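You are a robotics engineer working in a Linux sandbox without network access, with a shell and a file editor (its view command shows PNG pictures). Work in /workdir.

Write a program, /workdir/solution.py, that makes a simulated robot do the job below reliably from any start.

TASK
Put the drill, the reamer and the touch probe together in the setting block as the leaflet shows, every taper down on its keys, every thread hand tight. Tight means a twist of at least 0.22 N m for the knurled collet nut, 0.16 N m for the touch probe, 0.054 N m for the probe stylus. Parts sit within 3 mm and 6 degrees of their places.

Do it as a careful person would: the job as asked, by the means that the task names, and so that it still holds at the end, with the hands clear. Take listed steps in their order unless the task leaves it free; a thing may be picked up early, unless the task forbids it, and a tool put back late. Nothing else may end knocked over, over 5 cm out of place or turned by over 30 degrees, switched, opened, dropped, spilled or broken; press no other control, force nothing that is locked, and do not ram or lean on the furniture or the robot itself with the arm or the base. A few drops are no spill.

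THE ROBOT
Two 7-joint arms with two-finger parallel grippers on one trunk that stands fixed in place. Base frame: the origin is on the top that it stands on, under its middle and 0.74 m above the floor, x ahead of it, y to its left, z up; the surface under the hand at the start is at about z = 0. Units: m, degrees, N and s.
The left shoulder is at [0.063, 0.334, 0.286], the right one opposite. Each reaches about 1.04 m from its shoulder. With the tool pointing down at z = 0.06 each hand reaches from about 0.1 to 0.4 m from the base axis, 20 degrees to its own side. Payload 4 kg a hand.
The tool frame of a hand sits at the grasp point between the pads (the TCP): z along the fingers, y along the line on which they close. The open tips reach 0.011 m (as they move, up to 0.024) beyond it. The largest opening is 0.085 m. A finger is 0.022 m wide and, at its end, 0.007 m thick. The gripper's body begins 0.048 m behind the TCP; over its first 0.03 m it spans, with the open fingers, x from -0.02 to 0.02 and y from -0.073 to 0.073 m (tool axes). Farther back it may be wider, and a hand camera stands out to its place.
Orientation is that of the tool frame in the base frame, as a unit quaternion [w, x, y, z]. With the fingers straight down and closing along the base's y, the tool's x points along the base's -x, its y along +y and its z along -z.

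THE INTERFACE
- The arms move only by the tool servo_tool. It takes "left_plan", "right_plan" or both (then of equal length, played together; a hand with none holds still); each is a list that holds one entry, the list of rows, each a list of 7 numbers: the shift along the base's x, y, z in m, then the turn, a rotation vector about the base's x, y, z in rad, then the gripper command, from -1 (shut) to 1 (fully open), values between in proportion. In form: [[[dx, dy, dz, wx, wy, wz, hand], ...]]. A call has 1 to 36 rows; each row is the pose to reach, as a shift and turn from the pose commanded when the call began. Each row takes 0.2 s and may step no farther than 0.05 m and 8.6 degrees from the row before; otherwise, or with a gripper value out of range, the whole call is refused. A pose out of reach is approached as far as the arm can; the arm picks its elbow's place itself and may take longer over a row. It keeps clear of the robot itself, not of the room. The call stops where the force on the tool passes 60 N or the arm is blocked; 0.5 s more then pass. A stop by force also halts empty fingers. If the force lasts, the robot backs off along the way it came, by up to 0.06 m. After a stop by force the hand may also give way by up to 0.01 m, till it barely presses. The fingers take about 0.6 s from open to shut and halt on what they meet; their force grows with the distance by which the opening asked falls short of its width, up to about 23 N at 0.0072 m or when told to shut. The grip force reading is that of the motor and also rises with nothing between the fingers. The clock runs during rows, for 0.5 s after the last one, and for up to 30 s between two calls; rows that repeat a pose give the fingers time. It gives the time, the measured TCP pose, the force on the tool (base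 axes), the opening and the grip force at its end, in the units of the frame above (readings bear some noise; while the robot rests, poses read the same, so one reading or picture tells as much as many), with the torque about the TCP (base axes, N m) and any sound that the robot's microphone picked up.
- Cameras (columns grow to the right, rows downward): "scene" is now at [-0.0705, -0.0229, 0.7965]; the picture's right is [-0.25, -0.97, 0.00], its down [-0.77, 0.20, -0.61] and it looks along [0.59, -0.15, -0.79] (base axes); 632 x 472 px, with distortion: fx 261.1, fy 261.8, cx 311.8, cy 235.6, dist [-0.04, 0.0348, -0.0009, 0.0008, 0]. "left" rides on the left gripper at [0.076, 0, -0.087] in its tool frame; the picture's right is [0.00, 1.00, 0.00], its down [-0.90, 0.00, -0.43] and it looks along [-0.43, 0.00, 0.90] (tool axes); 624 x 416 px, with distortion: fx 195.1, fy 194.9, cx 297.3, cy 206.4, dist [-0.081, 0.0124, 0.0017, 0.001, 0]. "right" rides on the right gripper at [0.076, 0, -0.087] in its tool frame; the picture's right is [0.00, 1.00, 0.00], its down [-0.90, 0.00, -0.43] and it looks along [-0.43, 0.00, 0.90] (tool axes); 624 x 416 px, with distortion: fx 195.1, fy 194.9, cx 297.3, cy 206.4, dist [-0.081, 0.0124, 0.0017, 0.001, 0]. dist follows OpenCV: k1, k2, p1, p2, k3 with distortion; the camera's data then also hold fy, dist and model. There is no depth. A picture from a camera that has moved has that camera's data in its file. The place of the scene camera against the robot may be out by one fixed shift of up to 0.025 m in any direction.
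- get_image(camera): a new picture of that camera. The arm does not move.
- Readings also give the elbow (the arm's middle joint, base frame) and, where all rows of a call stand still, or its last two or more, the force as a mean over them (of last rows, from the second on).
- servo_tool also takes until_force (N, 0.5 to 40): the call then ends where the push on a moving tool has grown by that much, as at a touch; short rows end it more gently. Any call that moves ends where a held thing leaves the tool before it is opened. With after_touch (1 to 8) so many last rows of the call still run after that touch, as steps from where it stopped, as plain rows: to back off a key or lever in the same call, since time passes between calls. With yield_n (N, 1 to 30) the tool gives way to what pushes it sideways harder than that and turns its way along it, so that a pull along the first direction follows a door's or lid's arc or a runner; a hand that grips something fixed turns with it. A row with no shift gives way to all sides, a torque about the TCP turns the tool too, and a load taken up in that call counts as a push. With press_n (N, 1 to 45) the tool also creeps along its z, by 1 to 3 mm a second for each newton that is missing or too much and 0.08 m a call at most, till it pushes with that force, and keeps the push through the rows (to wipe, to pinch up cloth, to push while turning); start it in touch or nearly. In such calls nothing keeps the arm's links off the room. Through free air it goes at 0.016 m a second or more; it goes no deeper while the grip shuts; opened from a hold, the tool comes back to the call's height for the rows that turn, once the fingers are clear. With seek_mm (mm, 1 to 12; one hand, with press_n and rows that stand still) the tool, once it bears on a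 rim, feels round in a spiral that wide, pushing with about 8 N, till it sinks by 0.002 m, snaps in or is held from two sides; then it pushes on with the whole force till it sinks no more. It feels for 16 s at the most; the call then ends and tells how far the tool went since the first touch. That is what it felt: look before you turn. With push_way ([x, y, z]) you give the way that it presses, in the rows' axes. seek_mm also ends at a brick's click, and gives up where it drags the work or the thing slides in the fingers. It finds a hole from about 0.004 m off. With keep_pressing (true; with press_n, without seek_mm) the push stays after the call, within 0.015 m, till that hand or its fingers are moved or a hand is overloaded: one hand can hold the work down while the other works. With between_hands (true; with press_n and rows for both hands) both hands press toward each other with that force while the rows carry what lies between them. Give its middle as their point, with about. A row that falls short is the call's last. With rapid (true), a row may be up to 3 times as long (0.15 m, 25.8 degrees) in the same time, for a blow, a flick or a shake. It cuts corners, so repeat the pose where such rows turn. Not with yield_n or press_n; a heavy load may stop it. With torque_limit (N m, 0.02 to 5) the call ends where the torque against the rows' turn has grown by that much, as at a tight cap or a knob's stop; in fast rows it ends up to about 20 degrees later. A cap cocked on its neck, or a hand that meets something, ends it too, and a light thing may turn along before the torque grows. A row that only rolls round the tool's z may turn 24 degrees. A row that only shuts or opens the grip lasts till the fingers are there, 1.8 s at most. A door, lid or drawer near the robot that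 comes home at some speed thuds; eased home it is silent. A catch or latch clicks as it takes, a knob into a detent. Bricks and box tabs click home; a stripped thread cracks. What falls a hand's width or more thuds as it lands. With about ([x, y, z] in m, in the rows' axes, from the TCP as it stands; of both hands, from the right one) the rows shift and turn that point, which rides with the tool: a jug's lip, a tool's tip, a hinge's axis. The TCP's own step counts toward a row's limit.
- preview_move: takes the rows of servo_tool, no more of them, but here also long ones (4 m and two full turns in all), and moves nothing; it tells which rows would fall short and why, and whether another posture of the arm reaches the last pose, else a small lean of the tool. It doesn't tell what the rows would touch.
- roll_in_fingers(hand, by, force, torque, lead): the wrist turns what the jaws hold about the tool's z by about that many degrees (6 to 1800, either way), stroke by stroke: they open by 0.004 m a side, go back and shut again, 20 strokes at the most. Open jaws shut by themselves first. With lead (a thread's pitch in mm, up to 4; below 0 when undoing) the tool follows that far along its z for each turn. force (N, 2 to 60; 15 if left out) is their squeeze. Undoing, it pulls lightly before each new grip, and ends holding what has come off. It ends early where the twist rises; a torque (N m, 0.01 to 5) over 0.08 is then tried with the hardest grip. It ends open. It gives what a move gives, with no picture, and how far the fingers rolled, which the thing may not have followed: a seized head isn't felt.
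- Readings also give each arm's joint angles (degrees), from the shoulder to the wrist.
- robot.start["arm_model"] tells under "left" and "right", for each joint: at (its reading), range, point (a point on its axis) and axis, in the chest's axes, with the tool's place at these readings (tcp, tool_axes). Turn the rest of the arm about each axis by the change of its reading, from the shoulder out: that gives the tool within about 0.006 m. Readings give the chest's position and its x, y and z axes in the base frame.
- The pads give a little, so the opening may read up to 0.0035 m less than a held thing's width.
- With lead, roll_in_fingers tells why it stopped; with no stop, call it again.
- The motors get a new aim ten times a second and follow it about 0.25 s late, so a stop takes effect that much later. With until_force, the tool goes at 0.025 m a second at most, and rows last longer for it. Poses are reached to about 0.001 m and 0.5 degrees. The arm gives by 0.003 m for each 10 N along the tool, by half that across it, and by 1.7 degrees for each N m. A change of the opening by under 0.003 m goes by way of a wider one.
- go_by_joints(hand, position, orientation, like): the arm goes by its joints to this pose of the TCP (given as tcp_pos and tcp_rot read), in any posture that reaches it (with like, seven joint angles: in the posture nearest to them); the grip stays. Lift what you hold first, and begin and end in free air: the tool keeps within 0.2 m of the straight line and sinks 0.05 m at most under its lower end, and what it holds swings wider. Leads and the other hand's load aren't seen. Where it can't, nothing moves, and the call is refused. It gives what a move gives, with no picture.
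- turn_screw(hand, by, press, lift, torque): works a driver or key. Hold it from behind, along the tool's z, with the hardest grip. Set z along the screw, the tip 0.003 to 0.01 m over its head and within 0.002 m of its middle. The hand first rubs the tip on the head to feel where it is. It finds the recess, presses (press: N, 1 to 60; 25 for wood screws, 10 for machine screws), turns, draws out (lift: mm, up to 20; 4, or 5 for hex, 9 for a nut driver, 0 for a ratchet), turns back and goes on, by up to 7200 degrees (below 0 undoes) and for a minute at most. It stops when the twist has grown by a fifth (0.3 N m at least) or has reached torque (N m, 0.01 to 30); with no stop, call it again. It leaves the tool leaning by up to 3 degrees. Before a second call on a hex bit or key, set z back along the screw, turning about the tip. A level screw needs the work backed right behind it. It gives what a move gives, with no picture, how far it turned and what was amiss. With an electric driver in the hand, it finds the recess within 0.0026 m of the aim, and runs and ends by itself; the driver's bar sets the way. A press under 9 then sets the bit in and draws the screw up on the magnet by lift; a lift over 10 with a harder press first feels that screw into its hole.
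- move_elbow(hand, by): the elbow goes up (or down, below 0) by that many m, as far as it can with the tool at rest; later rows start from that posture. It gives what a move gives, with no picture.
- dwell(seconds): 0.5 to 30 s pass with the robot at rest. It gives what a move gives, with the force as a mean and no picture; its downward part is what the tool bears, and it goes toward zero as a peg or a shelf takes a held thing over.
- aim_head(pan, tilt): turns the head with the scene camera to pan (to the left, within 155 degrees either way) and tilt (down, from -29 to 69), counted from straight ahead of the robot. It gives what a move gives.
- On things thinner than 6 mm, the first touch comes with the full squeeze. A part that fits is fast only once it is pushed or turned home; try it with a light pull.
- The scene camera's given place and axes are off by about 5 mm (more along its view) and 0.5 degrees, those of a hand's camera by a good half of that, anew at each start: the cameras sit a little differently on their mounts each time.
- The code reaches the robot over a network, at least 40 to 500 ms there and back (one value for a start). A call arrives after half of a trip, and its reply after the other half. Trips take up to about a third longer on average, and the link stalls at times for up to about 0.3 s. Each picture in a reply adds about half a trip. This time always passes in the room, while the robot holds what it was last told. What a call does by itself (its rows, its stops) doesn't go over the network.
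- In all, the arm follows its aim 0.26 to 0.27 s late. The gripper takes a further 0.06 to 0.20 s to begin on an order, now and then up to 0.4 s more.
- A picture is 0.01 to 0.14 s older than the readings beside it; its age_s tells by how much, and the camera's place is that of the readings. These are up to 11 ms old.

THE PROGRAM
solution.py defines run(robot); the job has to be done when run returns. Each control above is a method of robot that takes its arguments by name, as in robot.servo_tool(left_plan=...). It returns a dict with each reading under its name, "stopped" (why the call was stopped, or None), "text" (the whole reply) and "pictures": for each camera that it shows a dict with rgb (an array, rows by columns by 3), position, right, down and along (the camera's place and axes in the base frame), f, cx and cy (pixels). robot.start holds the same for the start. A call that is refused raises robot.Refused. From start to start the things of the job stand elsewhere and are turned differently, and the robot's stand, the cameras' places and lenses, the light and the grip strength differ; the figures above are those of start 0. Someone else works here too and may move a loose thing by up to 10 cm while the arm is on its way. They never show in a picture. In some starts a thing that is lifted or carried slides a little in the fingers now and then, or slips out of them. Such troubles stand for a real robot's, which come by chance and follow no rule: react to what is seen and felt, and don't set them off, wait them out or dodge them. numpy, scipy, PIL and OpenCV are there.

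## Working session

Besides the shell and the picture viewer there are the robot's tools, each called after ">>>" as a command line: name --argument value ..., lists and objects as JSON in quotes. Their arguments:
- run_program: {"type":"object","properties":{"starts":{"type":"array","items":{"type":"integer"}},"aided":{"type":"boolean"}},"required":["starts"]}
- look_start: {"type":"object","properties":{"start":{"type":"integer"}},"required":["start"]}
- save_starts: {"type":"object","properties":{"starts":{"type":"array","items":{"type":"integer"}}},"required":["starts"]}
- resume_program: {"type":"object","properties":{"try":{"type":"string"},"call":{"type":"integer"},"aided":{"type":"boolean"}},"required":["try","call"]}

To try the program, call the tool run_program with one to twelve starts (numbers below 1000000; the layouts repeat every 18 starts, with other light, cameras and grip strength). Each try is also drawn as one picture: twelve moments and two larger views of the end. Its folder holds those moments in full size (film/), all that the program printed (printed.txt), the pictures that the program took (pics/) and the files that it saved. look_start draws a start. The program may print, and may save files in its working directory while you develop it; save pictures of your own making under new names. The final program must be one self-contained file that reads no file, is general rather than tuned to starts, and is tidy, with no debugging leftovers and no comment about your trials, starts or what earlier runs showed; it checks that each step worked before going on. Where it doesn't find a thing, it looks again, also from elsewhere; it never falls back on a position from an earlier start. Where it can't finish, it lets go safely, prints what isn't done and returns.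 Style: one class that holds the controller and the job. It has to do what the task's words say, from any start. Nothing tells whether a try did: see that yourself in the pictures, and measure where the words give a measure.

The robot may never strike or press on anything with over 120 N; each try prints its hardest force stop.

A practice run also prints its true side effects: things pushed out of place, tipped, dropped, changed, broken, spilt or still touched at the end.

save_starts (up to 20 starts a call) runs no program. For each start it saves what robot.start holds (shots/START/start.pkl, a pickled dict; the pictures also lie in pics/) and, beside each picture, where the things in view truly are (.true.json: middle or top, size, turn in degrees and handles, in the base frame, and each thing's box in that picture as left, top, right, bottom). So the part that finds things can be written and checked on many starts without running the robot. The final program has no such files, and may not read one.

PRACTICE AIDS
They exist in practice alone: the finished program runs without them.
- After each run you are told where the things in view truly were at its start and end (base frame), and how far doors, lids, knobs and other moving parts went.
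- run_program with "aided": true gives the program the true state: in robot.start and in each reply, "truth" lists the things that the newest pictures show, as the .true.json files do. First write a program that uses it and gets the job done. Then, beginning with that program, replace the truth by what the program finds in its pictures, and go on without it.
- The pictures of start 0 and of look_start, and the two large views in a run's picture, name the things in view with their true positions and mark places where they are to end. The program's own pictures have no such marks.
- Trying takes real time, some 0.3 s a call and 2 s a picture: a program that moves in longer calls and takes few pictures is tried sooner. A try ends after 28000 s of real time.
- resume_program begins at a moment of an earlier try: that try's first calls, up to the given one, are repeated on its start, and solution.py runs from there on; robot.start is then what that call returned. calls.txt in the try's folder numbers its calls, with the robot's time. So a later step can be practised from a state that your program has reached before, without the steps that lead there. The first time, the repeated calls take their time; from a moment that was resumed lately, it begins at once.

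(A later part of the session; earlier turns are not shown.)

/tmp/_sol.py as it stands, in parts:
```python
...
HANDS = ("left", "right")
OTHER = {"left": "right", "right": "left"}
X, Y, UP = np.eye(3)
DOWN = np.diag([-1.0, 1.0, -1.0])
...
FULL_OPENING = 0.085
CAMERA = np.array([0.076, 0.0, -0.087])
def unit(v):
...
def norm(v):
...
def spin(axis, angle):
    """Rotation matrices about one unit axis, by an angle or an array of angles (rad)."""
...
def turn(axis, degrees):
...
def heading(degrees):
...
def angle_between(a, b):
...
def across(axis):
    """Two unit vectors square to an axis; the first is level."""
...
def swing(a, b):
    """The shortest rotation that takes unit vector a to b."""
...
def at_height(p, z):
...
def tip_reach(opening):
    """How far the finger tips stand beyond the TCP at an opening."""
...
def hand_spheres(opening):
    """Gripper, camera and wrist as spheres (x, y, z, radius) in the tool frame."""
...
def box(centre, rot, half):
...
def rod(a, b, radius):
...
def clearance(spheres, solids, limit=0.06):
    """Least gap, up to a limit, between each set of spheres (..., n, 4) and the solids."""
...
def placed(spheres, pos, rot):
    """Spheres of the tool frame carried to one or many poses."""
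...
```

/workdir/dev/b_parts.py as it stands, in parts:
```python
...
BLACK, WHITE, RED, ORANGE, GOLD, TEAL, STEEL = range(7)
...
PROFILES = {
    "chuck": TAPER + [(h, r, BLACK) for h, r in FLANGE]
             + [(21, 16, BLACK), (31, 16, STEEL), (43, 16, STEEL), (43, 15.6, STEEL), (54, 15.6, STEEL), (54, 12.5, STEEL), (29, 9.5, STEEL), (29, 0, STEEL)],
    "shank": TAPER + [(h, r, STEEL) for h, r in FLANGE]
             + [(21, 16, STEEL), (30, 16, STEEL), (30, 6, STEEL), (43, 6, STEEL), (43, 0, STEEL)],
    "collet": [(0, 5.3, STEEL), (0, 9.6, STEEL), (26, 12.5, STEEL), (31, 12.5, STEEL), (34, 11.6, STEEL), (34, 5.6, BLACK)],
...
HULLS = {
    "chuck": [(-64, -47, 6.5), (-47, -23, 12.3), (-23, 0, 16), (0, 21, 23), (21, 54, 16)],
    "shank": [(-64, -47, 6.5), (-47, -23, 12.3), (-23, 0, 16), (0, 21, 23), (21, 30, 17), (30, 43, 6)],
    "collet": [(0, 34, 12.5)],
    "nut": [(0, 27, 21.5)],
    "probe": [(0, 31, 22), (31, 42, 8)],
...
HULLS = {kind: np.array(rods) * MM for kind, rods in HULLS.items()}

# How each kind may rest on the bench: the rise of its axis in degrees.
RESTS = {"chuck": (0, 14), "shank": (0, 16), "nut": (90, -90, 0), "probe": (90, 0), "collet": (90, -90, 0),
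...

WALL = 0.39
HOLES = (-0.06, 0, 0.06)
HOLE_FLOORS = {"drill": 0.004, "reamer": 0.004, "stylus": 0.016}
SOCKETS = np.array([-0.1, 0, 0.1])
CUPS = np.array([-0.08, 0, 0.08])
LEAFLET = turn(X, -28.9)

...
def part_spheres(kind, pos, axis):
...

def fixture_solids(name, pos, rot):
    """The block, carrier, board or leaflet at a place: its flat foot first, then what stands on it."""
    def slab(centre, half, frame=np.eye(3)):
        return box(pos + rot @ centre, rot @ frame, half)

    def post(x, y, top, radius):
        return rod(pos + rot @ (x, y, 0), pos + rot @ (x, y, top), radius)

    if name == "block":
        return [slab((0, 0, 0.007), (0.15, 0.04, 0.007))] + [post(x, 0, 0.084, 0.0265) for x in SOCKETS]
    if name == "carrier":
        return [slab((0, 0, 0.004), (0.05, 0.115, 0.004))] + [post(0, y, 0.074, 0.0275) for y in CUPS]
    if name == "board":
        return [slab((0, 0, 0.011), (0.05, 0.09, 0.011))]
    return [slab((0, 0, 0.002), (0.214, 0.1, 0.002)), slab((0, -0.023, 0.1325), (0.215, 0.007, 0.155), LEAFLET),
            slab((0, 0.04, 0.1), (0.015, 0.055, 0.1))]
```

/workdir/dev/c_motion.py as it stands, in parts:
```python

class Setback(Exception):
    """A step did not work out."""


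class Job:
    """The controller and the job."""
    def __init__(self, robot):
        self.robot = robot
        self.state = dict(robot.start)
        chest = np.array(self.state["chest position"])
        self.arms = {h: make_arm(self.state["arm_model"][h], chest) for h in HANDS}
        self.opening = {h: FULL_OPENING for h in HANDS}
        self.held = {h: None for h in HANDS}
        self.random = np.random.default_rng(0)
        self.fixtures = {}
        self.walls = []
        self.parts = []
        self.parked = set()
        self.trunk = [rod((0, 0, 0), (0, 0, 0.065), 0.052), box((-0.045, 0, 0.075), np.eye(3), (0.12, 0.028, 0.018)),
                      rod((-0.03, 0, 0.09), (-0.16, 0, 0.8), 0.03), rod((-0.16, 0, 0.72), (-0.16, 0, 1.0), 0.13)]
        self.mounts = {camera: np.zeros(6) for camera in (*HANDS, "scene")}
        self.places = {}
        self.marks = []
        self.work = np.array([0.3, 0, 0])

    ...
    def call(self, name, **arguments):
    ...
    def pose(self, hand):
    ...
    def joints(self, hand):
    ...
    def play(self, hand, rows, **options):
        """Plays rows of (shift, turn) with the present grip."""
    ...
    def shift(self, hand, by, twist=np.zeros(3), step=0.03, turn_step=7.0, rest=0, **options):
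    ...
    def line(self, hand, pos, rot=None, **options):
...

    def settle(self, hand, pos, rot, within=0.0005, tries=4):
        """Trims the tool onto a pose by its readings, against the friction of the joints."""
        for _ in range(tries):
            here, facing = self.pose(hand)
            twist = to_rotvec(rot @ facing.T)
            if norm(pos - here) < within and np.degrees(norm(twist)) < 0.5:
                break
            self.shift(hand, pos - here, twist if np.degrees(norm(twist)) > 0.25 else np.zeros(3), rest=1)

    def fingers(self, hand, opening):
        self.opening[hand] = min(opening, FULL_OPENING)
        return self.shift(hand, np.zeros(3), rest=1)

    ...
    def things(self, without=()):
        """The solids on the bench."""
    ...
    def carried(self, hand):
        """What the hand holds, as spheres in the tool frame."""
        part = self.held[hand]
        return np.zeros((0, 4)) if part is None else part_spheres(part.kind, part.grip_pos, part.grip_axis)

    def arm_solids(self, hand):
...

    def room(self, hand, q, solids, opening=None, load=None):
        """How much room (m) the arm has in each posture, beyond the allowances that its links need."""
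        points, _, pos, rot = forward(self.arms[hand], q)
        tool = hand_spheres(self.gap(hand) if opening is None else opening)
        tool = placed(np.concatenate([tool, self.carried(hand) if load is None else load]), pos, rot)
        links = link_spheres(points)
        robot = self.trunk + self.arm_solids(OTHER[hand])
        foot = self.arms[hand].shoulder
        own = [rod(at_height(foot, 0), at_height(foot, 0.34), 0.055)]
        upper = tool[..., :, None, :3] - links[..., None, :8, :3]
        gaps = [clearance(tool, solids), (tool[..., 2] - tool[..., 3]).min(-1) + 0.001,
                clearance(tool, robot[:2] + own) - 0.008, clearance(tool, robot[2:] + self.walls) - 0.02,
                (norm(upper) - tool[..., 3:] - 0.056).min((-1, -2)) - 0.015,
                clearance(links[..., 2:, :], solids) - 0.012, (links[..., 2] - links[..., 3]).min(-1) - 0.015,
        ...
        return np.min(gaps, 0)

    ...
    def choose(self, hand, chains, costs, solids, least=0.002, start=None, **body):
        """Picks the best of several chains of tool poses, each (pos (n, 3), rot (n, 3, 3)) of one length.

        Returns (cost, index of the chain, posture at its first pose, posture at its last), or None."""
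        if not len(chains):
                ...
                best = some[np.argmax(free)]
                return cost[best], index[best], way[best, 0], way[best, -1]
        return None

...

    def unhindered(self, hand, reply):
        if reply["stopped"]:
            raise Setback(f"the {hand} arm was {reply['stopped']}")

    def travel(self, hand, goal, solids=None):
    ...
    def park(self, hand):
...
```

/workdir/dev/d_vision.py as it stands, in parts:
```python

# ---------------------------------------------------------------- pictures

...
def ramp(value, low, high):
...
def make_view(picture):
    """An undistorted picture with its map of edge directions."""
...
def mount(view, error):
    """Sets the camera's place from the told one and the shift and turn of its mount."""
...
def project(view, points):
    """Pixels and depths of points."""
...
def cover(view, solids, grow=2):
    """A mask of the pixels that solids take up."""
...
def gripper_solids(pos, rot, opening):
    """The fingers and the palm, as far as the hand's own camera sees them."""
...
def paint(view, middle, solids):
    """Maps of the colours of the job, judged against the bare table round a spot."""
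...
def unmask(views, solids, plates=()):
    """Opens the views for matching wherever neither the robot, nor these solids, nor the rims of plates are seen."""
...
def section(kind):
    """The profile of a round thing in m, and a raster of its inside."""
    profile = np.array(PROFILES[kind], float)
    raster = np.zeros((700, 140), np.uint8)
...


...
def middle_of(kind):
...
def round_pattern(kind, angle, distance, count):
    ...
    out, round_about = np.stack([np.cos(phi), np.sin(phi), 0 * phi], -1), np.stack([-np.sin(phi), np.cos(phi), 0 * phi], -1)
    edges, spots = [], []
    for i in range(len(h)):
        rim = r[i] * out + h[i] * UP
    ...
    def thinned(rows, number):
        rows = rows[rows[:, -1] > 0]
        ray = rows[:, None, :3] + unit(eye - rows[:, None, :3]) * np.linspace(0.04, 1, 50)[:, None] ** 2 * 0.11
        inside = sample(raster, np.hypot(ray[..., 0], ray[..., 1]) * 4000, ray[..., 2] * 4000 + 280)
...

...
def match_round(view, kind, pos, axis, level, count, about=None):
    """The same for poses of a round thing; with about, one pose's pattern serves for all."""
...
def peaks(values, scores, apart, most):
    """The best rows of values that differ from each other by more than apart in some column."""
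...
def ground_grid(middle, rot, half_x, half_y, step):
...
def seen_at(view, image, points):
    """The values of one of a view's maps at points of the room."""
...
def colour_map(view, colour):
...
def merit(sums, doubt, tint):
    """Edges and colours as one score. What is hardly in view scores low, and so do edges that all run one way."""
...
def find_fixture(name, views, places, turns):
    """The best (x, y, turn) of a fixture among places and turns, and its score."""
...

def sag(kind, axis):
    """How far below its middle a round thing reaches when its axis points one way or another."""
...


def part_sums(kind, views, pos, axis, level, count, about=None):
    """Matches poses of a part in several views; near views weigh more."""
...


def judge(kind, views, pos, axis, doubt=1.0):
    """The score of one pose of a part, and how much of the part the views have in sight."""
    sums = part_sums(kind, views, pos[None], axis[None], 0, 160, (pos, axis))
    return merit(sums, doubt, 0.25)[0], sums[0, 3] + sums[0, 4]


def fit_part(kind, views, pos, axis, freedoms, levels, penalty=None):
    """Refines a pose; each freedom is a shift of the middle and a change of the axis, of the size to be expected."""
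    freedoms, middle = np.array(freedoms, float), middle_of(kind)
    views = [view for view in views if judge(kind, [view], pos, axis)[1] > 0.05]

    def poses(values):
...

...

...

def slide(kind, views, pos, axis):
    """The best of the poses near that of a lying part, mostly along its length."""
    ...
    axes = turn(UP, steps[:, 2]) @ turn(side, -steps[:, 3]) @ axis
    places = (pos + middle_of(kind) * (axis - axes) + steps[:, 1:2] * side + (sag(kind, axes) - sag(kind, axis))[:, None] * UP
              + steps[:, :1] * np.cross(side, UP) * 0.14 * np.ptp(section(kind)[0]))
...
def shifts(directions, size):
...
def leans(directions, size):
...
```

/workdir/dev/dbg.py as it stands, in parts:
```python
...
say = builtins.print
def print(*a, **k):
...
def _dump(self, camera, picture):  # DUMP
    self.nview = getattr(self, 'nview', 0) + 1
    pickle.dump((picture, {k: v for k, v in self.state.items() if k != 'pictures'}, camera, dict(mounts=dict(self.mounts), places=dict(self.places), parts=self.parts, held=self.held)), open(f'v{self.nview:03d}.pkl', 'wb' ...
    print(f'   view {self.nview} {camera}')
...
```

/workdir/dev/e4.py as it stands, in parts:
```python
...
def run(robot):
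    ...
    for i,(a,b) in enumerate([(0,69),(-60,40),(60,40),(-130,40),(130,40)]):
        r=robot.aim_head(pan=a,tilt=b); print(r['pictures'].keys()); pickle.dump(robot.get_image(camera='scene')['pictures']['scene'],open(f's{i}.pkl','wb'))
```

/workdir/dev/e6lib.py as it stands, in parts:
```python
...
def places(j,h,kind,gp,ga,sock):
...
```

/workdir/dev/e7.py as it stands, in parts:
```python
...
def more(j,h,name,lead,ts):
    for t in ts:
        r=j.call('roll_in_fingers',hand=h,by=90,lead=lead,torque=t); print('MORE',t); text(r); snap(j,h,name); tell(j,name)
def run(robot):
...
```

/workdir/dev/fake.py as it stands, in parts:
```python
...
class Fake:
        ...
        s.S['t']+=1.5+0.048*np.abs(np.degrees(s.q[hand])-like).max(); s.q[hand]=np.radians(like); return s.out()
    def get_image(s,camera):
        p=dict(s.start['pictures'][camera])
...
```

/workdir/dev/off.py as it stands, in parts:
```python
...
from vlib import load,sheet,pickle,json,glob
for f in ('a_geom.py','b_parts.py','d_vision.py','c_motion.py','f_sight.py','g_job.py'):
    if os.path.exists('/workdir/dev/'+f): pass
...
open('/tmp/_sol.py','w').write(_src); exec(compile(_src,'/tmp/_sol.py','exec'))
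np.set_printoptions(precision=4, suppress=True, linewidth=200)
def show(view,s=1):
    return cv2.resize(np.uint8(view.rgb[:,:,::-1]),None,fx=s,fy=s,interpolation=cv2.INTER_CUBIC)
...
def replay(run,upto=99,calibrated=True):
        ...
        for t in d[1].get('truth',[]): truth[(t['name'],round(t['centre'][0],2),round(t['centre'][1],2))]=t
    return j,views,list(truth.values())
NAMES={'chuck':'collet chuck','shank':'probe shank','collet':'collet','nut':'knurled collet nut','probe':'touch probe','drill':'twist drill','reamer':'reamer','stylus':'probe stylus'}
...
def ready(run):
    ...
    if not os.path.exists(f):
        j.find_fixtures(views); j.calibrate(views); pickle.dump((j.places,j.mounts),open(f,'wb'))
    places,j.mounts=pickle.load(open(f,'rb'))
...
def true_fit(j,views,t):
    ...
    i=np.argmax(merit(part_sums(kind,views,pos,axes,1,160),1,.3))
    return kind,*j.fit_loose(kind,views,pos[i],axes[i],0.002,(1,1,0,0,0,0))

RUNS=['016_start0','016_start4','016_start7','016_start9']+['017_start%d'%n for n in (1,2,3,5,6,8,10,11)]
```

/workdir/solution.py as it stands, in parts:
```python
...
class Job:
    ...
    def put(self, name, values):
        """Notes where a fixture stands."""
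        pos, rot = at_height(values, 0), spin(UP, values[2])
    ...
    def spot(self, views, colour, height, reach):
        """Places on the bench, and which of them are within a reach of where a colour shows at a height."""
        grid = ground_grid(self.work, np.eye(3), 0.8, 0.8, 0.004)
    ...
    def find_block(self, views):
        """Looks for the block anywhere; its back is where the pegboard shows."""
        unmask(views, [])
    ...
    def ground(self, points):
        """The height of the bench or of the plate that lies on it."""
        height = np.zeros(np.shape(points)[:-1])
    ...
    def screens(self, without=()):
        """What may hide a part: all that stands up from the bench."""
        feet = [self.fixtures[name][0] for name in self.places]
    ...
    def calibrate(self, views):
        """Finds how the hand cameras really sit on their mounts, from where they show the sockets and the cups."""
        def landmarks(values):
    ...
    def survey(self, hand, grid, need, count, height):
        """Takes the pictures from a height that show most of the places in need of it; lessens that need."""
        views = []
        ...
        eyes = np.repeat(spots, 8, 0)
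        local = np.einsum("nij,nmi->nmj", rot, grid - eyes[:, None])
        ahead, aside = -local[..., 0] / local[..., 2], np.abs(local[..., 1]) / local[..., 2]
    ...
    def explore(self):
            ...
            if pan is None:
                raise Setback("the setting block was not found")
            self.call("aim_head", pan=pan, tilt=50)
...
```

```bash
cd /workdir/dev; python - <<'EOF'
s=open('b_parts.py').read()
a=s.index('# How each kind may rest'); b=s.index('WALL = 0.39')
s=s[:a]+'''# How each kind may rest on the bench (the rise of its axis in degrees), and the least score that counts as seeing it.
RESTS = {"chuck": (0, 14), "nut": (90, -90, 0), "probe": (90, 0), "shank": (0, 16), "collet": (90, -90, 0),
         "drill": (0,), "reamer": (0,), "stylus": (-8,)}
LEAST = {"chuck": 0.15, "nut": 0.28, "probe": 0.22, "shank": 0.075, "collet": 0.12, "drill": 0.2, "reamer": 0.12, "stylus": 0.12}

# What stays hidden of a part in its seat or in its hole of the board: all below this height on its axis.
SUNK = {"chuck": -0.001, "shank": -0.001, "collet": 0.025, "drill": 0.034, "reamer": 0.034, "nut": -0.001, "probe": -0.001,
        "stylus": 0.005}

# Heights over the bench of a part's origin: clear of what it goes on, safely in or on, and home.
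SEATS = {kind: Thing(clear=clear, entered=entered, home=home) for kinds, clear, entered, home in (
    (("chuck", "shank"), 0.152, 0.092, 0.078), (("collet",), 0.136, 0.116, 0.108), (("drill", "reamer"), 0.146, 0.125, 0.108),
    (("nut",), 0.203, 0.1275, 0.12), (("probe",), 0.125, 0.116, 0.108), (("stylus",), 0.154, 0.1486, 0.1445)) for kind in kinds}

# Pitch (mm) and the twist (N m) to tighten with, well over what the task asks for.
THREADS = {"nut": (1.5, 0.4), "probe": (1.5, 0.33), "stylus": (0.7, 0.11)}

# Where to hold: height on the axis, width, reach of the tips past that point, and angles of the hand to the axis, best first.
ASLANT = (0, 20, 35, 48, 60, 75, 90, 120, 135)
GRIPS = {
    "chuck": [(0.012, 0.046, 0.013, (55, 45, 65, 75, 35, 90, 110, 130)), (0.043, 0.0315, 0.011, (0,))],
    "shank": [(0.012, 0.046, 0.013, (55, 45, 65, 75, 35, 90, 110, 130)), (0.026, 0.032, 0.0035, (0,))],
    "collet": [(0.03, 0.025, 0.0045, ASLANT)],
    "drill": [(0.07, 0.01, 0.012, ASLANT)],
    "reamer": [(0.06, 0.0095, 0.012, ASLANT)],
    "nut": [(0.016, 0.043, 0.006, ASLANT)],
    "probe": [(0.016, 0.044, 0.008, ASLANT)],
    "stylus": [(0.015, 0.0128, 0.005, ASLANT)],
}

# The steps of the leaflet: what goes on which socket, counted from the left as seen from the front.
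STEPS = [[("chuck", 0), ("chuck", 1), ("shank", 2)], [("collet", 0), ("collet", 1)], [("drill", 0), ("reamer", 1)],
         [("nut", 0), ("nut", 1)], [("probe", 2)], [("stylus", 2)]]

'''+s[b:]
s=s.replace("(21, 30, 17), (30, 43, 6)]","(21, 30, 16), (30, 43, 6)]")
s+='''

def grips_of(kind):
    """The ways to hold a kind of part, as its place in the tool frame, cheapest first."""
    grips = []
    for height, width, depth, tilts in GRIPS[kind]:
        for rank, tilt in enumerate(tilts):
            for side, shallow in product((1, -1), (0, 0.35, 0.6, 0.8)) if tilt else [(1, 0)]:
                axis = turn(Y, -side * tilt) @ -UP
                corner = side * shallow * 0.011 * np.sign(90 - tilt)
                point = np.array([corner, 0, tip_reach(width) - (1 - shallow) * depth])
                grips.append(Thing(pos=point - height * axis, axis=axis, height=height, width=width, tilt=tilt,
                                   cost=0.3 * rank + 4 * shallow + (tilt > 0 and tilts[0] == 0)))
    return sorted(grips, key=lambda grip: grip.cost)


def tool_poses(grip, pos, axis, step=15):
    """The poses of the tool, all round the axis, that hold a part at a pose with a grip."""
    y = turn(axis, np.arange(0, 360, step)) @ across(axis)[0]
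    inner = unit(Y - grip.axis[1] * grip.axis)
    rot = np.stack([0 * y + axis, y, np.cross(axis, y)], -1) @ np.array([grip.axis, inner, np.cross(grip.axis, inner)])
    rot = rot[rot[:, 2, 2] < -0.2]
    return pos - rot @ grip.pos, rot
'''
open('b_parts.py','w').write(s)

s=open('d_vision.py').read()
s=s.replace("profile = np.array(PROFILES[kind], float)",'profile = np.array(PROFILES[kind.removeprefix("sunk ")], float)')
s=s.replace("        rows = rows[rows[:, -1] > 0]\n","        rows = rows[(rows[:, -1] > 0) & (rows[:, 2] > lowest)]\n")
s=s.replace("    edges, spots = [], []\n",'    edges, spots, lowest = [], [], SUNK[kind[5:]] if kind.startswith("sunk ") else -1\n')
s=s.replace("""on the z axis shows to an eye in the xz plane, at an angle from the axis.\"\"\"""","""on the z axis shows to an eye in the xz plane; a "sunk" one lacks its hidden end.\"\"\"""")
open('d_vision.py','w').write(s)

s=open('c_motion.py').read()
s=s.replace('''class Setback(Exception):
    """A step did not work out."""

''','''Setback = RuntimeError

''')
s=s.replace('''        self.parts = []
''','''        self.parts = [Thing(kind=kind, pos=None, axis=UP, last=None, socket=None, grip=None, tight=False, done=False, twists=0)
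                      for step in STEPS for kind, _ in step]
''')
s=s.replace("        self.marks = []\n","        self.active = HANDS[0]\n")
s=s.replace("part_spheres(part.kind, part.grip_pos, part.grip_axis)","part_spheres(part.kind, part.grip.pos, part.grip.axis)")
open('c_motion.py','w').write(s)
EOF
cat > f_sight.py <<'EOF'

    def use(self, hand):
        """Makes room for one hand to work."""
        self.park(OTHER[hand])
        self.active = hand

    # ------------------------------------------------------------ taking pictures

    def view_of(self, camera, picture):
        view = make_view(picture)
        view.camera = camera
        mount(view, self.mounts[camera])
        robot = self.trunk[:3]
        for hand in HANDS:
            solids = self.arm_solids(hand)
            robot = robot + (solids[:3] + gripper_solids(*self.pose(hand), self.gap(hand)) if hand == camera else solids)
        view.hidden = cover(view, robot)
        paint(view, self.work, self.things(["unknown"]))
        return view

    def snap(self, camera):
        return self.view_of(camera, self.call("get_image", camera=camera)["pictures"][camera])

    def look(self, hand, point, distance, slant, others=(), without=()):
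        """Takes a picture of a point, at a slant and from another side than other views; a list of it, or empty."""
        rot = np.array([turn(UP, azimuth) @ turn(Y, tilt) @ DOWN @ turn(UP, roll) for tilt in (0, 20, 35, 50)
                        for azimuth in range(0, 360, 30) for roll in ((0, 90, 180, 270) if tilt else (0,))])
        rays = rot @ unit(np.array([-0.15, 0, 1]))
        beams = point - rays[:, None] * np.linspace(0.02, distance, 16)[:, None]
        gap = clearance(np.pad(beams, ((0, 0), (0, 0), (0, 1))), self.things(without) + self.trunk)
        cost = 5 * ramp(gap, 0.02, 0) + np.abs(angle_between(rays, -UP) - slant) / 15
        for view in others:
            cost += 3 * ramp(angle_between(rays, point - view.eye), 50, 10) + (1 + rot[:, :, 1] @ view.axes[0]) / 2
        for far in (distance, 1.5 * distance):
            chains = [(p[None], r[None]) for p, r in zip(point - far * rays - rot @ CAMERA, rot)]
            best = self.choose(hand, chains, cost, self.things(), 0.015)
            if best:
                self.travel(hand, best.first)
                return [self.snap(hand)]
        return []

    def survey(self, hand, grid, need, count, height):
        """Takes the pictures from a height that show most of the places in need of it; lessens that need."""
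        views = []
        spots = ground_grid(self.work, self.places["block"][1], 0.6, 0.4, 0.1).reshape(-1, 3) + height * UP
        rot = np.array([turn(UP, yaw) @ DOWN for yaw in range(0, 360, 45)] * len(spots))
        eyes = np.repeat(spots, 8, 0)
        local = np.einsum("nij,nmi->nmj", rot, grid - eyes[:, None])
        ahead, aside = -local[..., 0] / local[..., 2], np.abs(local[..., 1]) / local[..., 2]
        shown = ramp(ahead, -0.36, -0.25) * ramp(ahead, 0.65, 0.5) * ramp(aside, 1.35, 0.7)
        taken = np.zeros(len(eyes))
        for _ in range(count):
            gain = shown @ need
            cost = taken - 8 * gain / max(gain.max(), 1e-6)
            some = np.argsort(cost)[:400]
            chains = [(p[None], r[None]) for p, r in zip(eyes[some] - rot[some] @ CAMERA, rot[some])]
            best = self.choose(hand, chains, cost[some], self.things(), 0.012)
            if best is None:
                break
            self.travel(hand, best.first)
            views.append(self.snap(hand))
            index = some[best.index]
            clear = np.float32((1 - views[-1].hidden) * (1 - cover(views[-1], self.screens(["unknown"]), 0)))
            need *= 1 - 0.6 * shown[index] * seen_at(views[-1], clear, grid + 0.02 * UP)
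            taken += 3 * ramp(norm(eyes - eyes[index]), 0.2, 0)
        return views

    # ------------------------------------------------------------ the block and the things round it

    def put(self, name, values):
        """Notes where a fixture stands."""
        pos, rot = at_height(values, 0), spin(UP, values[2])
        self.places[name] = pos, rot
        self.fixtures[name] = fixture_solids(name, pos, rot)
        if name == "block":
            self.work = pos
            self.walls = [box(pos + (WALL + 0.485) * rot[:, 1], rot, (3, 0.5, 3))]

    def place(self, name):
        pos, rot = self.places[name]
        return np.array([pos[0], pos[1], np.arctan2(rot[1, 0], rot[0, 0])])

    def socket(self, index, height):
        return self.work + SOCKETS[index] * self.places["block"][1][:, 0] + height * UP

    def spot(self, views, colour, height, reach):
        """Places on the bench, and which of them are within a reach of where a colour shows at a height."""
        grid = ground_grid(self.work, np.eye(3), 0.8, 0.8, 0.004)
        seen = np.max([seen_at(view, colour_map(view, colour), grid + height * UP) for view in views], 0)
        return grid[::3, ::3], ndimage.maximum_filter(seen, int(reach / 0.002) | 1)[::3, ::3] > 0.4

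    def find_block(self, views):
        """Looks for the block anywhere; its back is where the pegboard shows."""
        unmask(views, [])
        grid, keys = self.spot(views, ORANGE, 0.084, 0.11)
        plate = self.spot(views, TEAL, 0.012, 0.024)[1]
        values, score = max((find_fixture("block", [view], grid[keys & plate], np.radians(np.arange(0, 180, 7.5)))
                             for view in views), key=lambda fit: fit[1])
        print("block", score)  # DEBUG
        if score < 0.3:
            return False
        pos, rot = at_height(values, 0), spin(UP, values[2])
        wall = ground_grid(pos + 0.25 * UP, rot[:, [0, 2]], 0.5, 0.12, 0.04)
        sides = [sum(seen_at(view, colour_map(view, TEAL), wall + side * WALL * rot[:, 1]).mean() for view in views)
                 for side in (1, -1)]
        if max(sides) < 0.1 + 2 * min(sides):
            return False
        self.put("block", values + (0, 0, np.pi * np.argmax(sides)))
        return True

    def find_fixtures(self, views, reach=None):
        """Finds the carrier, the leaflet and the board: anywhere, or within a reach of where they were."""
        for name, turns in (("carrier", 90), ("leaflet", 45), ("board", 90)):
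            unmask(views, [s for other in self.places if other != name for s in self.fixtures[other][1:]])
            pos, rot = self.places["block"]
            grid, yaw = ground_grid(pos, rot, 0.65, 0.36, 0.018), self.place("block")[2]
            if reach is not None and name in self.places:
                grid, yaw, turns = ground_grid(*self.places[name], reach, reach, 0.018), self.place(name)[2], 30
            values, score = find_fixture(name, views, grid.reshape(-1, 3), yaw + np.radians(np.arange(-turns, turns, 10)))
            print(name, values, score)  # DEBUG
            if score > 0.42:
                self.put(name, values)

    def calibrate(self, views):
        """Finds how the hand cameras really sit on their mounts, from where they show the sockets and the cups."""
        def landmarks(values):
            return [(kind, at_height(place, 0) + spin(UP, place[2]) @ offset)
                    for name, place in zip(names, values[12:].reshape(-1, 3)) for kind, offset in LANDMARKS[name]]

        def misses(values):
            points, out = landmarks(values), [values[:12] / np.tile(np.repeat([0.003, 0.005], 3), 2) * 0.3]
            for view, index, pixel in marks:
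                mount(view, values[:12].reshape(2, 6)[HANDS.index(view.camera)])
                out.append(project(view, points[index][1])[0] - pixel)
            return np.concatenate(out + [(values[12:] - start[12:]) * 5])

        names = [name for name in LANDMARKS if name in self.places]
        values = start = np.concatenate([self.mounts[hand] for hand in HANDS] + [self.place(name) for name in names])
        unmask(views, self.fixtures.get("leaflet", []))
        for spread, levels in ((0.004, (2, 1, 1, 0, 0, 0, 0)), (0.0015, (1, 0, 0, 0, 0, 0))):
            marks = []
            for view, (index, (kind, top)) in product(views, enumerate(landmarks(values))):
                foot, distance = at_height(top, 0), norm(view.eye - top)
                if distance < 0.5 and in_sight(kind, view, foot, UP) > 0.85:
                    foot = fit_part(kind, [view], foot, UP, shifts((X, Y), spread), levels)[0]
                    if judge(kind, [view], foot, UP, 0.01) > 0.12:
                        marks.append((view, index, project(view, at_height(foot, top[2]))[0]))
            values = least_squares(misses, values, loss="soft_l1", f_scale=0.4, x_scale=0.003).x
            print("calibration", len(marks), np.sqrt(np.mean(misses(values) ** 2)), values[:12] * 1000)  # DEBUG
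            self.mounts.update(zip(HANDS, values[:12].reshape(2, 6)))
            for view in views:
                mount(view, self.mounts[view.camera])
        if len(marks) < 6:
            raise Setback("the sockets were not seen well enough")
        for name, place in zip(names, values[12:].reshape(-1, 3)):
            self.put(name, place)

    def explore(self):
        """Finds the block and all things round it, and sets the cameras right."""
        views = [self.view_of(camera, picture) for camera, picture in self.robot.start["pictures"].items()]
        for pan in (0, -35, 35, -70, 70, None):
            if self.find_block(views):
                break
            if pan is None:
                raise Setback("the setting block was not found")
            self.call("aim_head", pan=pan, tilt=50)
            views.append(self.snap("scene"))
        pos, rot = self.places["block"]
        self.fixtures["unknown"] = [box(pos + 0.135 * UP, rot, (1.5, 1.5, 0.135))]
        for hand in HANDS:
            self.shift(hand, max(0, 0.33 - self.pose(hand)[0][2]) * UP)
        grid = ground_grid(pos, rot, 0.55, 0.34, 0.05).reshape(-1, 3)
        need = 1 + 2 * ramp(norm(grid - pos), 0.3, 0.1)
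        views = [view for view in views if view.camera in HANDS]
        for hand in sorted(HANDS, key=lambda hand: norm(self.pose(hand)[0] - pos)):
            self.use(hand)
            for _ in range(3):
                if len(self.places) < 4:
                    views += self.survey(hand, grid, need, 2, 0.4)
                    unmask(views, [])
                    near = ground_grid(pos, rot, 0.05, 0.04, 0.01).reshape(-1, 3)
                    self.put("block", find_fixture("block", views, near, self.place("block")[2:])[0])
                    self.find_fixtures(views)
            if "leaflet" in self.places:
                self.fixtures.pop("unknown", None)
                views += self.survey(hand, grid, need, 4, 0.29)
                close = self.look(hand, self.socket(1, 0.08), 0.19, 15, [], ["block"])
                views += close + self.look(hand, self.socket(1, 0.08), 0.19, 15, close, ["block"])
        self.fixtures.pop("unknown", None)
        self.calibrate(views)
        self.find_fixtures(views, 0.036)
        self.find_parts(views, self.work, 0.55, 0.33)

    # ------------------------------------------------------------ finding the parts

    def plates(self):
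        return [self.fixtures[name][0] for name in self.places if name != "leaflet"]

    def ground(self, points):
        """The height of the bench or of the plate that lies on it."""
        height = np.zeros(np.shape(points)[:-1])
        for _, centre, rot, half in self.plates():
            height = np.maximum(height, 2 * half[2] * (np.abs((points - centre) @ rot) < half)[..., :2].all(-1))
        return height

    def resting(self, kind, middles, axes):
        """The height of the middle of a part that rests on the bench or on the plates."""
        steps = section(kind)[0] - middle_of(kind)
        return (self.ground(middles[:, None] + steps[:, None] * axes[:, None]) + sags(kind, axes)).max(-1)

    def screens(self, without=()):
        """What may hide a part: all that stands up from the bench."""
        plates = self.plates()
        return [solid for solid in self.things(without) if not any(solid is plate for plate in plates)]

    def focus(self, views, without=()):
        """Masks all that is known in the views, but for some parts."""
        unmask(views, self.screens(without), self.plates())

    def search(self, kind, views, middle, half_x, half_y):
        """The best poses for a kind of part that is loose in an area, as (score, position, axis)."""
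        def polished(pos, axis, levels):
            fit = fit_loose(kind, views, *((pos, axis) if upright(axis) else slide(kind, views, pos, axis)), 0.002, levels)
            return judge(kind, views, *fit) * has_room(kind, *fit, solids), *fit

        large = kind in HOLDERS
        solids, found = self.things() + self.walls + self.trunk[:1], []
        grid = ground_grid(at_height(middle, 0), self.places["block"][1], half_x, half_y, 0.008 if large else 0.005)
        grid = grid[bustle(views, grid + (self.ground(grid)[..., None] + HULLS[kind][:, 2].max()) * UP) > 0.14]
        grid = grid[clearance(np.c_[grid + 0.028 * UP, np.zeros(len(grid))][:, None], solids) > 0.002]
        for rise in RESTS[kind] if len(grid) else ():
            axes = turn(UP, [0] if abs(rise) == 90 else np.arange(0, 360, 12)) @ turn(Y, -rise) @ X
            axis, middles = np.tile(axes, (len(grid), 1)), np.repeat(grid, len(axes), 0)
            middles[:, 2] = self.resting(kind, middles, axis)
            pos = middles - middle_of(kind) * axis
            scores = merit(part_sums(kind, views, pos, axis, 2 if large else 1, 48), 1, 0.4)
            found += [polished(row[:3], row[3:], (1, 1, 1, 0, 0))
                      for row in peaks(np.c_[pos, axis], scores, (0.02, 0.02, 1, 0.6, 0.6, 1), 5)]
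        found.sort(key=lambda fit: -fit[0])
        found += [polished(*fit[1:], (1, 1, 1, 0, 0, 0, 0, 0, 0)) for fit in found[:5]]
        return sorted(found, key=lambda fit: -fit[0])

    def find_tools(self, views):
        """Looks for the missing tools in the holes of the board."""
        self.focus(views)
        pos, rot = self.places["board"]
        fits = []
        for part, y in product(self.parts, HOLES):
            if part.pos is None and part.kind in HOLE_FLOORS:
                start, shape = pos + y * rot[:, 1] + HOLE_FLOORS[part.kind] * UP, "sunk " + part.kind
                fit = fit_part(shape, views, start, UP, shifts((X, Y), 0.002), (1, 1, 0, 0, 0, 0))[0]
                fits.append((judge(shape, views, fit, UP), part, fit))
        for score, part, fit in sorted(fits, key=lambda fit: -fit[0]):
            print("   hole", part.kind, round(score, 2), fit)  # DEBUG
            if part.pos is None and score > LEAST[part.kind] and has_room(part.kind, fit, UP, self.screens()):
                part.pos, part.axis = fit, UP

    def find_parts(self, views, middle, half_x, half_y):
        """Looks for the missing parts in an area."""
        if "board" in self.places:
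            self.find_tools(views)
        for kind in RESTS:
            missing = [part for part in self.parts if part.kind == kind and part.pos is None]
            if missing:
                self.focus(views)
                for score, pos, axis in self.search(kind, views, middle, half_x, half_y):
                    if missing and score > LEAST[kind] and has_room(kind, pos, axis, self.things()):
                        part = missing.pop()
                        part.pos, part.axis = pos, axis
                        print("   found", kind, round(score, 2), self.miss(part))  # DEBUG

    def lose(self, part, last):
        part.pos, part.last, part.socket, part.tight, part.twists = None, last, None, False, 0

    def hunt(self, part):
        """Looks for a missing part: round where it last was, then all over the bench with both hands."""
        rot = self.places["block"][1]
        areas = [] if part.last is None else [(part.last, 0.16, 0.16, 4, 1)]
        for middle, half_x, half_y, count, hands in areas + [(self.work, 0.55, 0.33, 6, 2), (self.work, 0.8, 0.45, 8, 2)]:
            grid, views = ground_grid(at_height(middle, 0), rot, half_x, half_y, 0.05).reshape(-1, 3), []
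            need = np.ones(len(grid))
            for hand in (self.active, OTHER[self.active])[:hands]:
                self.use(hand)
                self.fingers(hand, FULL_OPENING)
                views += self.survey(hand, grid, need, count, 0.3 if hands > 1 else 0.27)
            if views:
                self.find_fixtures(views, 0.126)
                self.review(views, [other for other in self.parts if other.pos is not None and other.socket is None])
                self.find_parts(views, middle, half_x, half_y)
            if part.pos is not None:
                return
        raise Setback(f"the {part.kind} was not found")

    def shape(self, part):
        in_board = part.kind in HOLE_FLOORS and upright(part.axis)
        return "sunk " * (in_board or part.socket is not None) + part.kind

    def refit(self, part, views, spread=0.002):
        """The pose of a loose part after some views, and its score there."""
        self.focus(views, [part])
        fit = fit_loose(self.shape(part), views, part.pos, part.axis, spread, (1, 1, 1, 0, 0, 0, 0, 0, 0))
        return *fit, judge(self.shape(part), views, *fit, 0.4)

    def review(self, views, parts):
        """Counts as missing the parts whose places the views show well, but without them."""
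        for part in parts:
            self.focus(views, [part])
            if sum(in_sight(self.shape(part), view, part.pos, part.axis) for view in views if norm(view.eye - part.pos) < 0.4) > 1.4:
                score = self.refit(part, views)[2]
                print("   review", part.kind, round(score, 2))  # DEBUG
                if score < 0.7 * LEAST[part.kind]:
                    self.lose(part, part.pos)

    def observe(self, hand, part):
        """Looks at a loose part from close by and notes its pose; it may have been moved or be lost by then."""
        middle = part.pos + middle_of(part.kind) * part.axis
        distance, views = 0.19 if part.kind in HOLDERS else 0.17, []
        for _ in range(2):
            views += self.look(hand, middle, distance, 30 if part.kind in HOLE_FLOORS else 22, views, [part])
        if not views:
            raise Setback(f"the {hand} camera cannot get near the {part.kind}")
        self.review(views, [other for other in self.parts if other.pos is not None and other.socket is None and other is not part
                            and norm(other.pos - middle) < 0.15])
        pos, axis, score = self.refit(part, views)
        if self.shape(part) == part.kind:
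            self.lose(part, middle)
            self.focus(views)
            score, pos, axis = max([(judge(part.kind, views, pos, axis), pos, axis)] + self.search(part.kind, views, middle, 0.03, 0.03)[:1],
                                   key=lambda fit: fit[0])
        part.pos, part.axis = pos, axis
        print("   observed", part.kind, round(score, 2), self.miss(part))  # DEBUG
        if score < LEAST[part.kind]:
            self.lose(part, middle)
        if any(other.pos is None for other in self.parts):
            self.find_parts(views, middle, 0.13, 0.13)
        return views if part.pos is not None and norm(part.pos + middle_of(part.kind) * part.axis - middle) < 0.03 else []

    def measure(self, hand, part):
        """Looks at a part on its socket and notes how high it stands there, or that it is missing."""
        seat, shape, views = SEATS[part.kind], self.shape(part), []
        stack = [other for other in self.parts if other.socket == part.socket]
        heights = np.arange(seat.home - 0.003, seat.entered + 0.02, 0.0005)
        poses = np.array([self.socket(part.socket, height) for height in heights])
        for _ in range(3):
            views += self.look(hand, poses[0] + (SUNK[part.kind] + 0.015) * UP, 0.16, 50, views, stack + ["block"])
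            unmask(views, [])
            scores = merit(part_sums(shape, views, poses, np.tile(UP, (len(poses), 1)), 0, 240, (poses[0], UP)), 0.4, 0.25)
            print("   measured", part.kind, round(scores.max(), 2), round(heights[np.argmax(scores)], 4), self.miss(part, poses[np.argmax(scores)]))  # DEBUG
            if len(views) > 1 and scores.max() > 0.7 * LEAST[part.kind]:
                part.pos, part.axis = poses[np.argmax(scores)], UP
                return
        self.lose(part, poses[0])
EOF
cat > g_job.py <<'EOF'

    # ------------------------------------------------------------ planning how to hold a part

    def plan_pick(self, hand, part, grip, spin_room=0):
        """The best way for a hand to come to a part with a grip, and to lift it or else to twist it."""
        pos, rot = tool_poses(grip, part.pos, part.axis)
        others, solids = self.things([part]), self.things()
        shut = placed(hand_spheres(grip.width), pos, rot)
        keep = ((shut[..., 2] - shut[..., 3]).min(-1) > 0.0008) & (clearance(shut, others) > 0.0003)
        pos, rot, best = pos[keep], rot[keep], None
        for margin, price in ((0.02, 0), (0.012, 0.8), (0.007, 2)) if keep.any() else ():
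            opening = grip.width + margin
            gap = clearance(placed(hand_spheres(opening), pos, rot), others)
            costs = price + 2 * ramp(gap, 0.01, 0) + 8 * np.abs(rot[:, 2, 1])
            chains = []
            for p, r in zip(pos, rot):
                way = [p - back * r[:, 2] for back in (HOVER, 0.04, 0.025, 0.012, 0)] + [p + rise * UP for rise in (0.012, 0.03, 0.06, LIFT)]
                turns = [turn(UP, -angle) @ r for angle in range(20, spin_room + 1, 20)]
                chains.append((np.array(way[:5] + [p] * len(turns) if turns else way), np.array([r] * (5 if turns else 9) + turns)))
            found = self.choose(hand, chains, costs, solids, 0.0005, opening=opening, load=np.zeros((0, 4)), alone=True)
            if found and (best is None or found.cost < best.cost):
                best = Thing(**vars(found), hand=hand, grip=grip, opening=opening, rot=rot[found.index])
            if best and gap[best.index] > 0.008:
                break
        return best

    def plan_put(self, hand, part, grip, targets, start=None):
        """The best way to bring a part to one of some targets (position, axis, rise over it) and to draw back."""
        chains, goals = [], []
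        for target in targets:
            for p, r in zip(*tool_poses(grip, *target[:2], 15 if len(targets) < 3 else 45)):
                way = [p + rise * UP for rise in np.linspace(target[2], 0, 5)] + [p - back * r[:, 2] for back in (0.03, HOVER)]
                chains.append((np.array(way), np.array([r] * 7)))
                goals.append((target, r))
        best = self.choose(hand, chains, np.zeros(len(chains)), self.things([part]), 0.001, start,
                           opening=grip.width + RELEASE, load=np.zeros((0, 4)), alone=True)
        return best and Thing(**vars(best), target=goals[best.index][0], rot=goals[best.index][1])

    def plan(self, part, targets, hands=HANDS):
        """The best hand, grip and way to take a part to one of some targets, or None."""
        best = None
        for grip, hand in product(grips_of(part.kind), hands):
            price = grip.cost + 1.2 * (hand != self.active)
            if best and price + 0.5 > best.total:
                continue
            pick = self.plan_pick(hand, part, grip)
            if pick and not (best and price + pick.cost > best.total):
                put = self.plan_put(hand, part, grip, targets, pick.last)
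                if put and not (best and price + pick.cost + put.cost > best.total):
                    best = Thing(**vars(pick), total=price + pick.cost + put.cost, targets=targets)
        return best

    def seat_target(self, kind, socket):
        seat = SEATS[kind]
        return [(self.socket(socket, seat.entered - 0.003), UP, seat.clear - seat.entered + 0.025)]

    def free_targets(self, part, standing):
        """Poses for a part on a clear piece of the bench near the block."""
        grid = ground_grid(self.work, self.places["block"][1], 0.45, 0.27, 0.03).reshape(-1, 3)
        feet = [rod(at_height(arm.shoulder, 0), arm.shoulder, 0.15) for arm in self.arms.values()]
        gap = clearance(np.c_[grid + 0.01 * UP, np.zeros(len(grid))][:, None], self.things() + self.trunk + feet, 0.11)
        spots = peaks(grid, 8 * gap - norm(grid - self.work) + self.random.uniform(0, 0.1, len(grid)) - 9 * (gap < 0.065), 0.08, 4)
        axes = [UP] if standing else [heading(angle) for angle in self.random.uniform(0, 60) + np.arange(0, 360, 60)]
        return [(spot + (sags(part.kind, axis).max() + 0.002) * UP - middle_of(part.kind) * axis, axis, LIFT)
                for spot in spots for axis in axes]

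    def plan_aside(self, part, hands=HANDS):
        """A way to set a part down where it is easier to get at: on its foot if it can stand, else on its side."""
        for standing in (True, False)[90 not in RESTS[part.kind]:]:
            plan = self.plan(part, self.free_targets(part, standing), hands)
            if plan:
                return plan
        return None

    # ------------------------------------------------------------ handling a part

    def approach(self, hand, pos, rot, back, **options):
        """Comes to a pose from the side of back in shortening steps, which leaves the joints' friction little effect."""
        for left in (0.012, 0.005, 0):
            self.unhindered(hand, self.line(hand, pos + left * back, rot, rest=int(left < 0.01), **options))

    def carry_pose(self, hand):
        pos, rot = self.pose(hand)
        grip = self.held[hand].grip
        return pos + rot @ grip.pos, rot @ grip.axis

    def check_hold(self, hand):
        if abs(self.gap(hand) - self.held[hand].grip.width + 0.0005) > 0.0035:
            raise Setback(f"the {self.held[hand].kind} is not in the fingers as it should be")

    def take(self, part, plan, views=()):
        """Goes over a part, makes sure that it is still there, and grips it."""
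        hand, grip = plan.hand, plan.grip
        self.fingers(hand, plan.opening)
        self.travel(hand, plan.first)
        if views:
            view = self.snap(hand)
            pos, axis, score = self.refit(part, [*views, view])
            fresh = judge(self.shape(part), [view], pos, axis, 0.01)
            print("   hover", round(score, 2), round(fresh, 2), round(in_sight(self.shape(part), view, pos, axis), 2), (pos - part.pos) * 1000, self.miss(part, pos, axis))  # DEBUG
            if norm(pos - part.pos) > 0.004 or (fresh < 0.4 * score and in_sight(self.shape(part), view, pos, axis) > 0.3):
                raise Setback(f"the {part.kind} has moved")
            part.pos, part.axis = pos, axis
        rot = swing(plan.rot @ grip.axis, part.axis) @ plan.rot
        self.approach(hand, part.pos - rot @ grip.pos, rot, -rot[:, 2], until_force=8)
        self.fingers(hand, 0)
        pos, rot = self.pose(hand)
        point, axis = (part.pos + grip.height * part.axis - pos) @ rot * (1, 0, 1), unit(part.axis @ rot * (1, 0, 1))
        part.grip = Thing(**{**vars(grip), "pos": point - grip.height * axis, "axis": axis})
        self.held[hand] = part
        self.check_hold(hand)

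    def lift(self, hand):
        self.held[hand].socket = None
        self.unhindered(hand, self.shift(hand, 0.03 * UP, step=0.005, until_force=25))
        self.unhindered(hand, self.shift(hand, (LIFT - 0.03) * UP, step=0.015))
        self.check_hold(hand)

    def inspect_grip(self, hand):
        """Looks at how the part sits in the fingers, for it may have slid."""
        part, view = self.held[hand], self.snap(hand)
        self.check_hold(hand)
        (tcp, rot), (pos, axis) = self.pose(hand), self.carry_pose(hand)
        unmask([view], [])
        side = np.cross(rot[:, 1], axis)
        freedoms = shifts([axis], 0.002) + shifts([side], 0.0007) + leans([side], 0.02)
        fit = fit_part(part.kind, [view], pos, axis, freedoms, (1, 1, 0, 0, 0, 0, 0))
        print("   in hand", round(judge(part.kind, [view], pos, axis, 0.4), 2), round(judge(part.kind, [view], *fit, 0.4), 2), "believed", self.miss(part, pos, axis, rot), "fit", self.miss(part, *fit, rot))  # DEBUG

    def bring(self, hand, targets):
        """Carries the held part over the best of some targets; returns that target and the tool's axes there."""
        part = self.held[hand]
        put = self.plan_put(hand, part, part.grip, targets)
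        if put is None:
            raise Setback(f"the {part.kind} cannot be brought to its place as it is held")
        self.travel(hand, put.first)
        self.inspect_grip(hand)
        return put.target, swing(put.rot @ part.grip.axis, put.target[1]) @ put.rot

    def release(self, hand):
        """Lets go of the part where it is and draws the hand back."""
        part = self.held[hand]
        part.pos, part.axis = self.carry_pose(hand)
        if part.socket is not None:
            part.pos, part.axis = self.socket(part.socket, part.pos[2]), UP
        elif angle_between(part.axis, UP) < 10:
            part.pos, part.axis = at_height(part.pos, self.ground(part.pos)), UP
        self.fingers(hand, part.grip.width + RELEASE)
        self.held[hand] = None
        rot = self.pose(hand)[1]
        self.shift(hand, -rot[:, 2] * (HOVER if part.grip.tilt else LIFT), step=0.015)

    def set_down(self, hand, targets):
        (pos, _, _), rot = self.bring(hand, targets)
        self.unhindered(hand, self.line(hand, pos + 0.015 * UP - rot @ self.held[hand].grip.pos, rot, step=0.015))
        self.shift(hand, -0.022 * UP, step=0.002, until_force=3)
        self.check_hold(hand)
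        self.release(hand)

    def press(self, hand, rows, force, **options):
        self.play(hand, [(np.zeros(3), np.zeros(3))] * rows, press_n=force, push_way=[0, 0, -1], **options)
        self.check_hold(hand)

    def insert(self, hand, socket):
        """Lowers the held part into or onto its place by feel."""
        part = self.held[hand]
        seat = SEATS[part.kind]
        rot = self.bring(hand, self.seat_target(part.kind, socket))[1]
        self.approach(hand, self.socket(socket, seat.clear) - rot @ part.grip.pos, rot, UP, until_force=6)
        if seat.clear - seat.entered > 0.05:
            self.line(hand, self.socket(socket, seat.entered + 0.022) - rot @ part.grip.pos, rot, step=0.005, rest=1, until_force=5)
        self.line(hand, self.socket(socket, seat.home - 0.003) - rot @ part.grip.pos, rot, step=0.0025, until_force=4)
        self.check_hold(hand)
        for feel in ({}, {"seek_mm": 4}):
            print("   foot", self.carry_pose(hand)[0] - self.socket(socket, 0))  # DEBUG
            if self.carry_pose(hand)[0][2] > min(seat.entered, seat.home + 0.008):
                self.press(hand, 8, 7, **feel)
            if self.carry_pose(hand)[0][2] < seat.entered:
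                print("   foot", self.carry_pose(hand)[0] - self.socket(socket, 0))  # DEBUG
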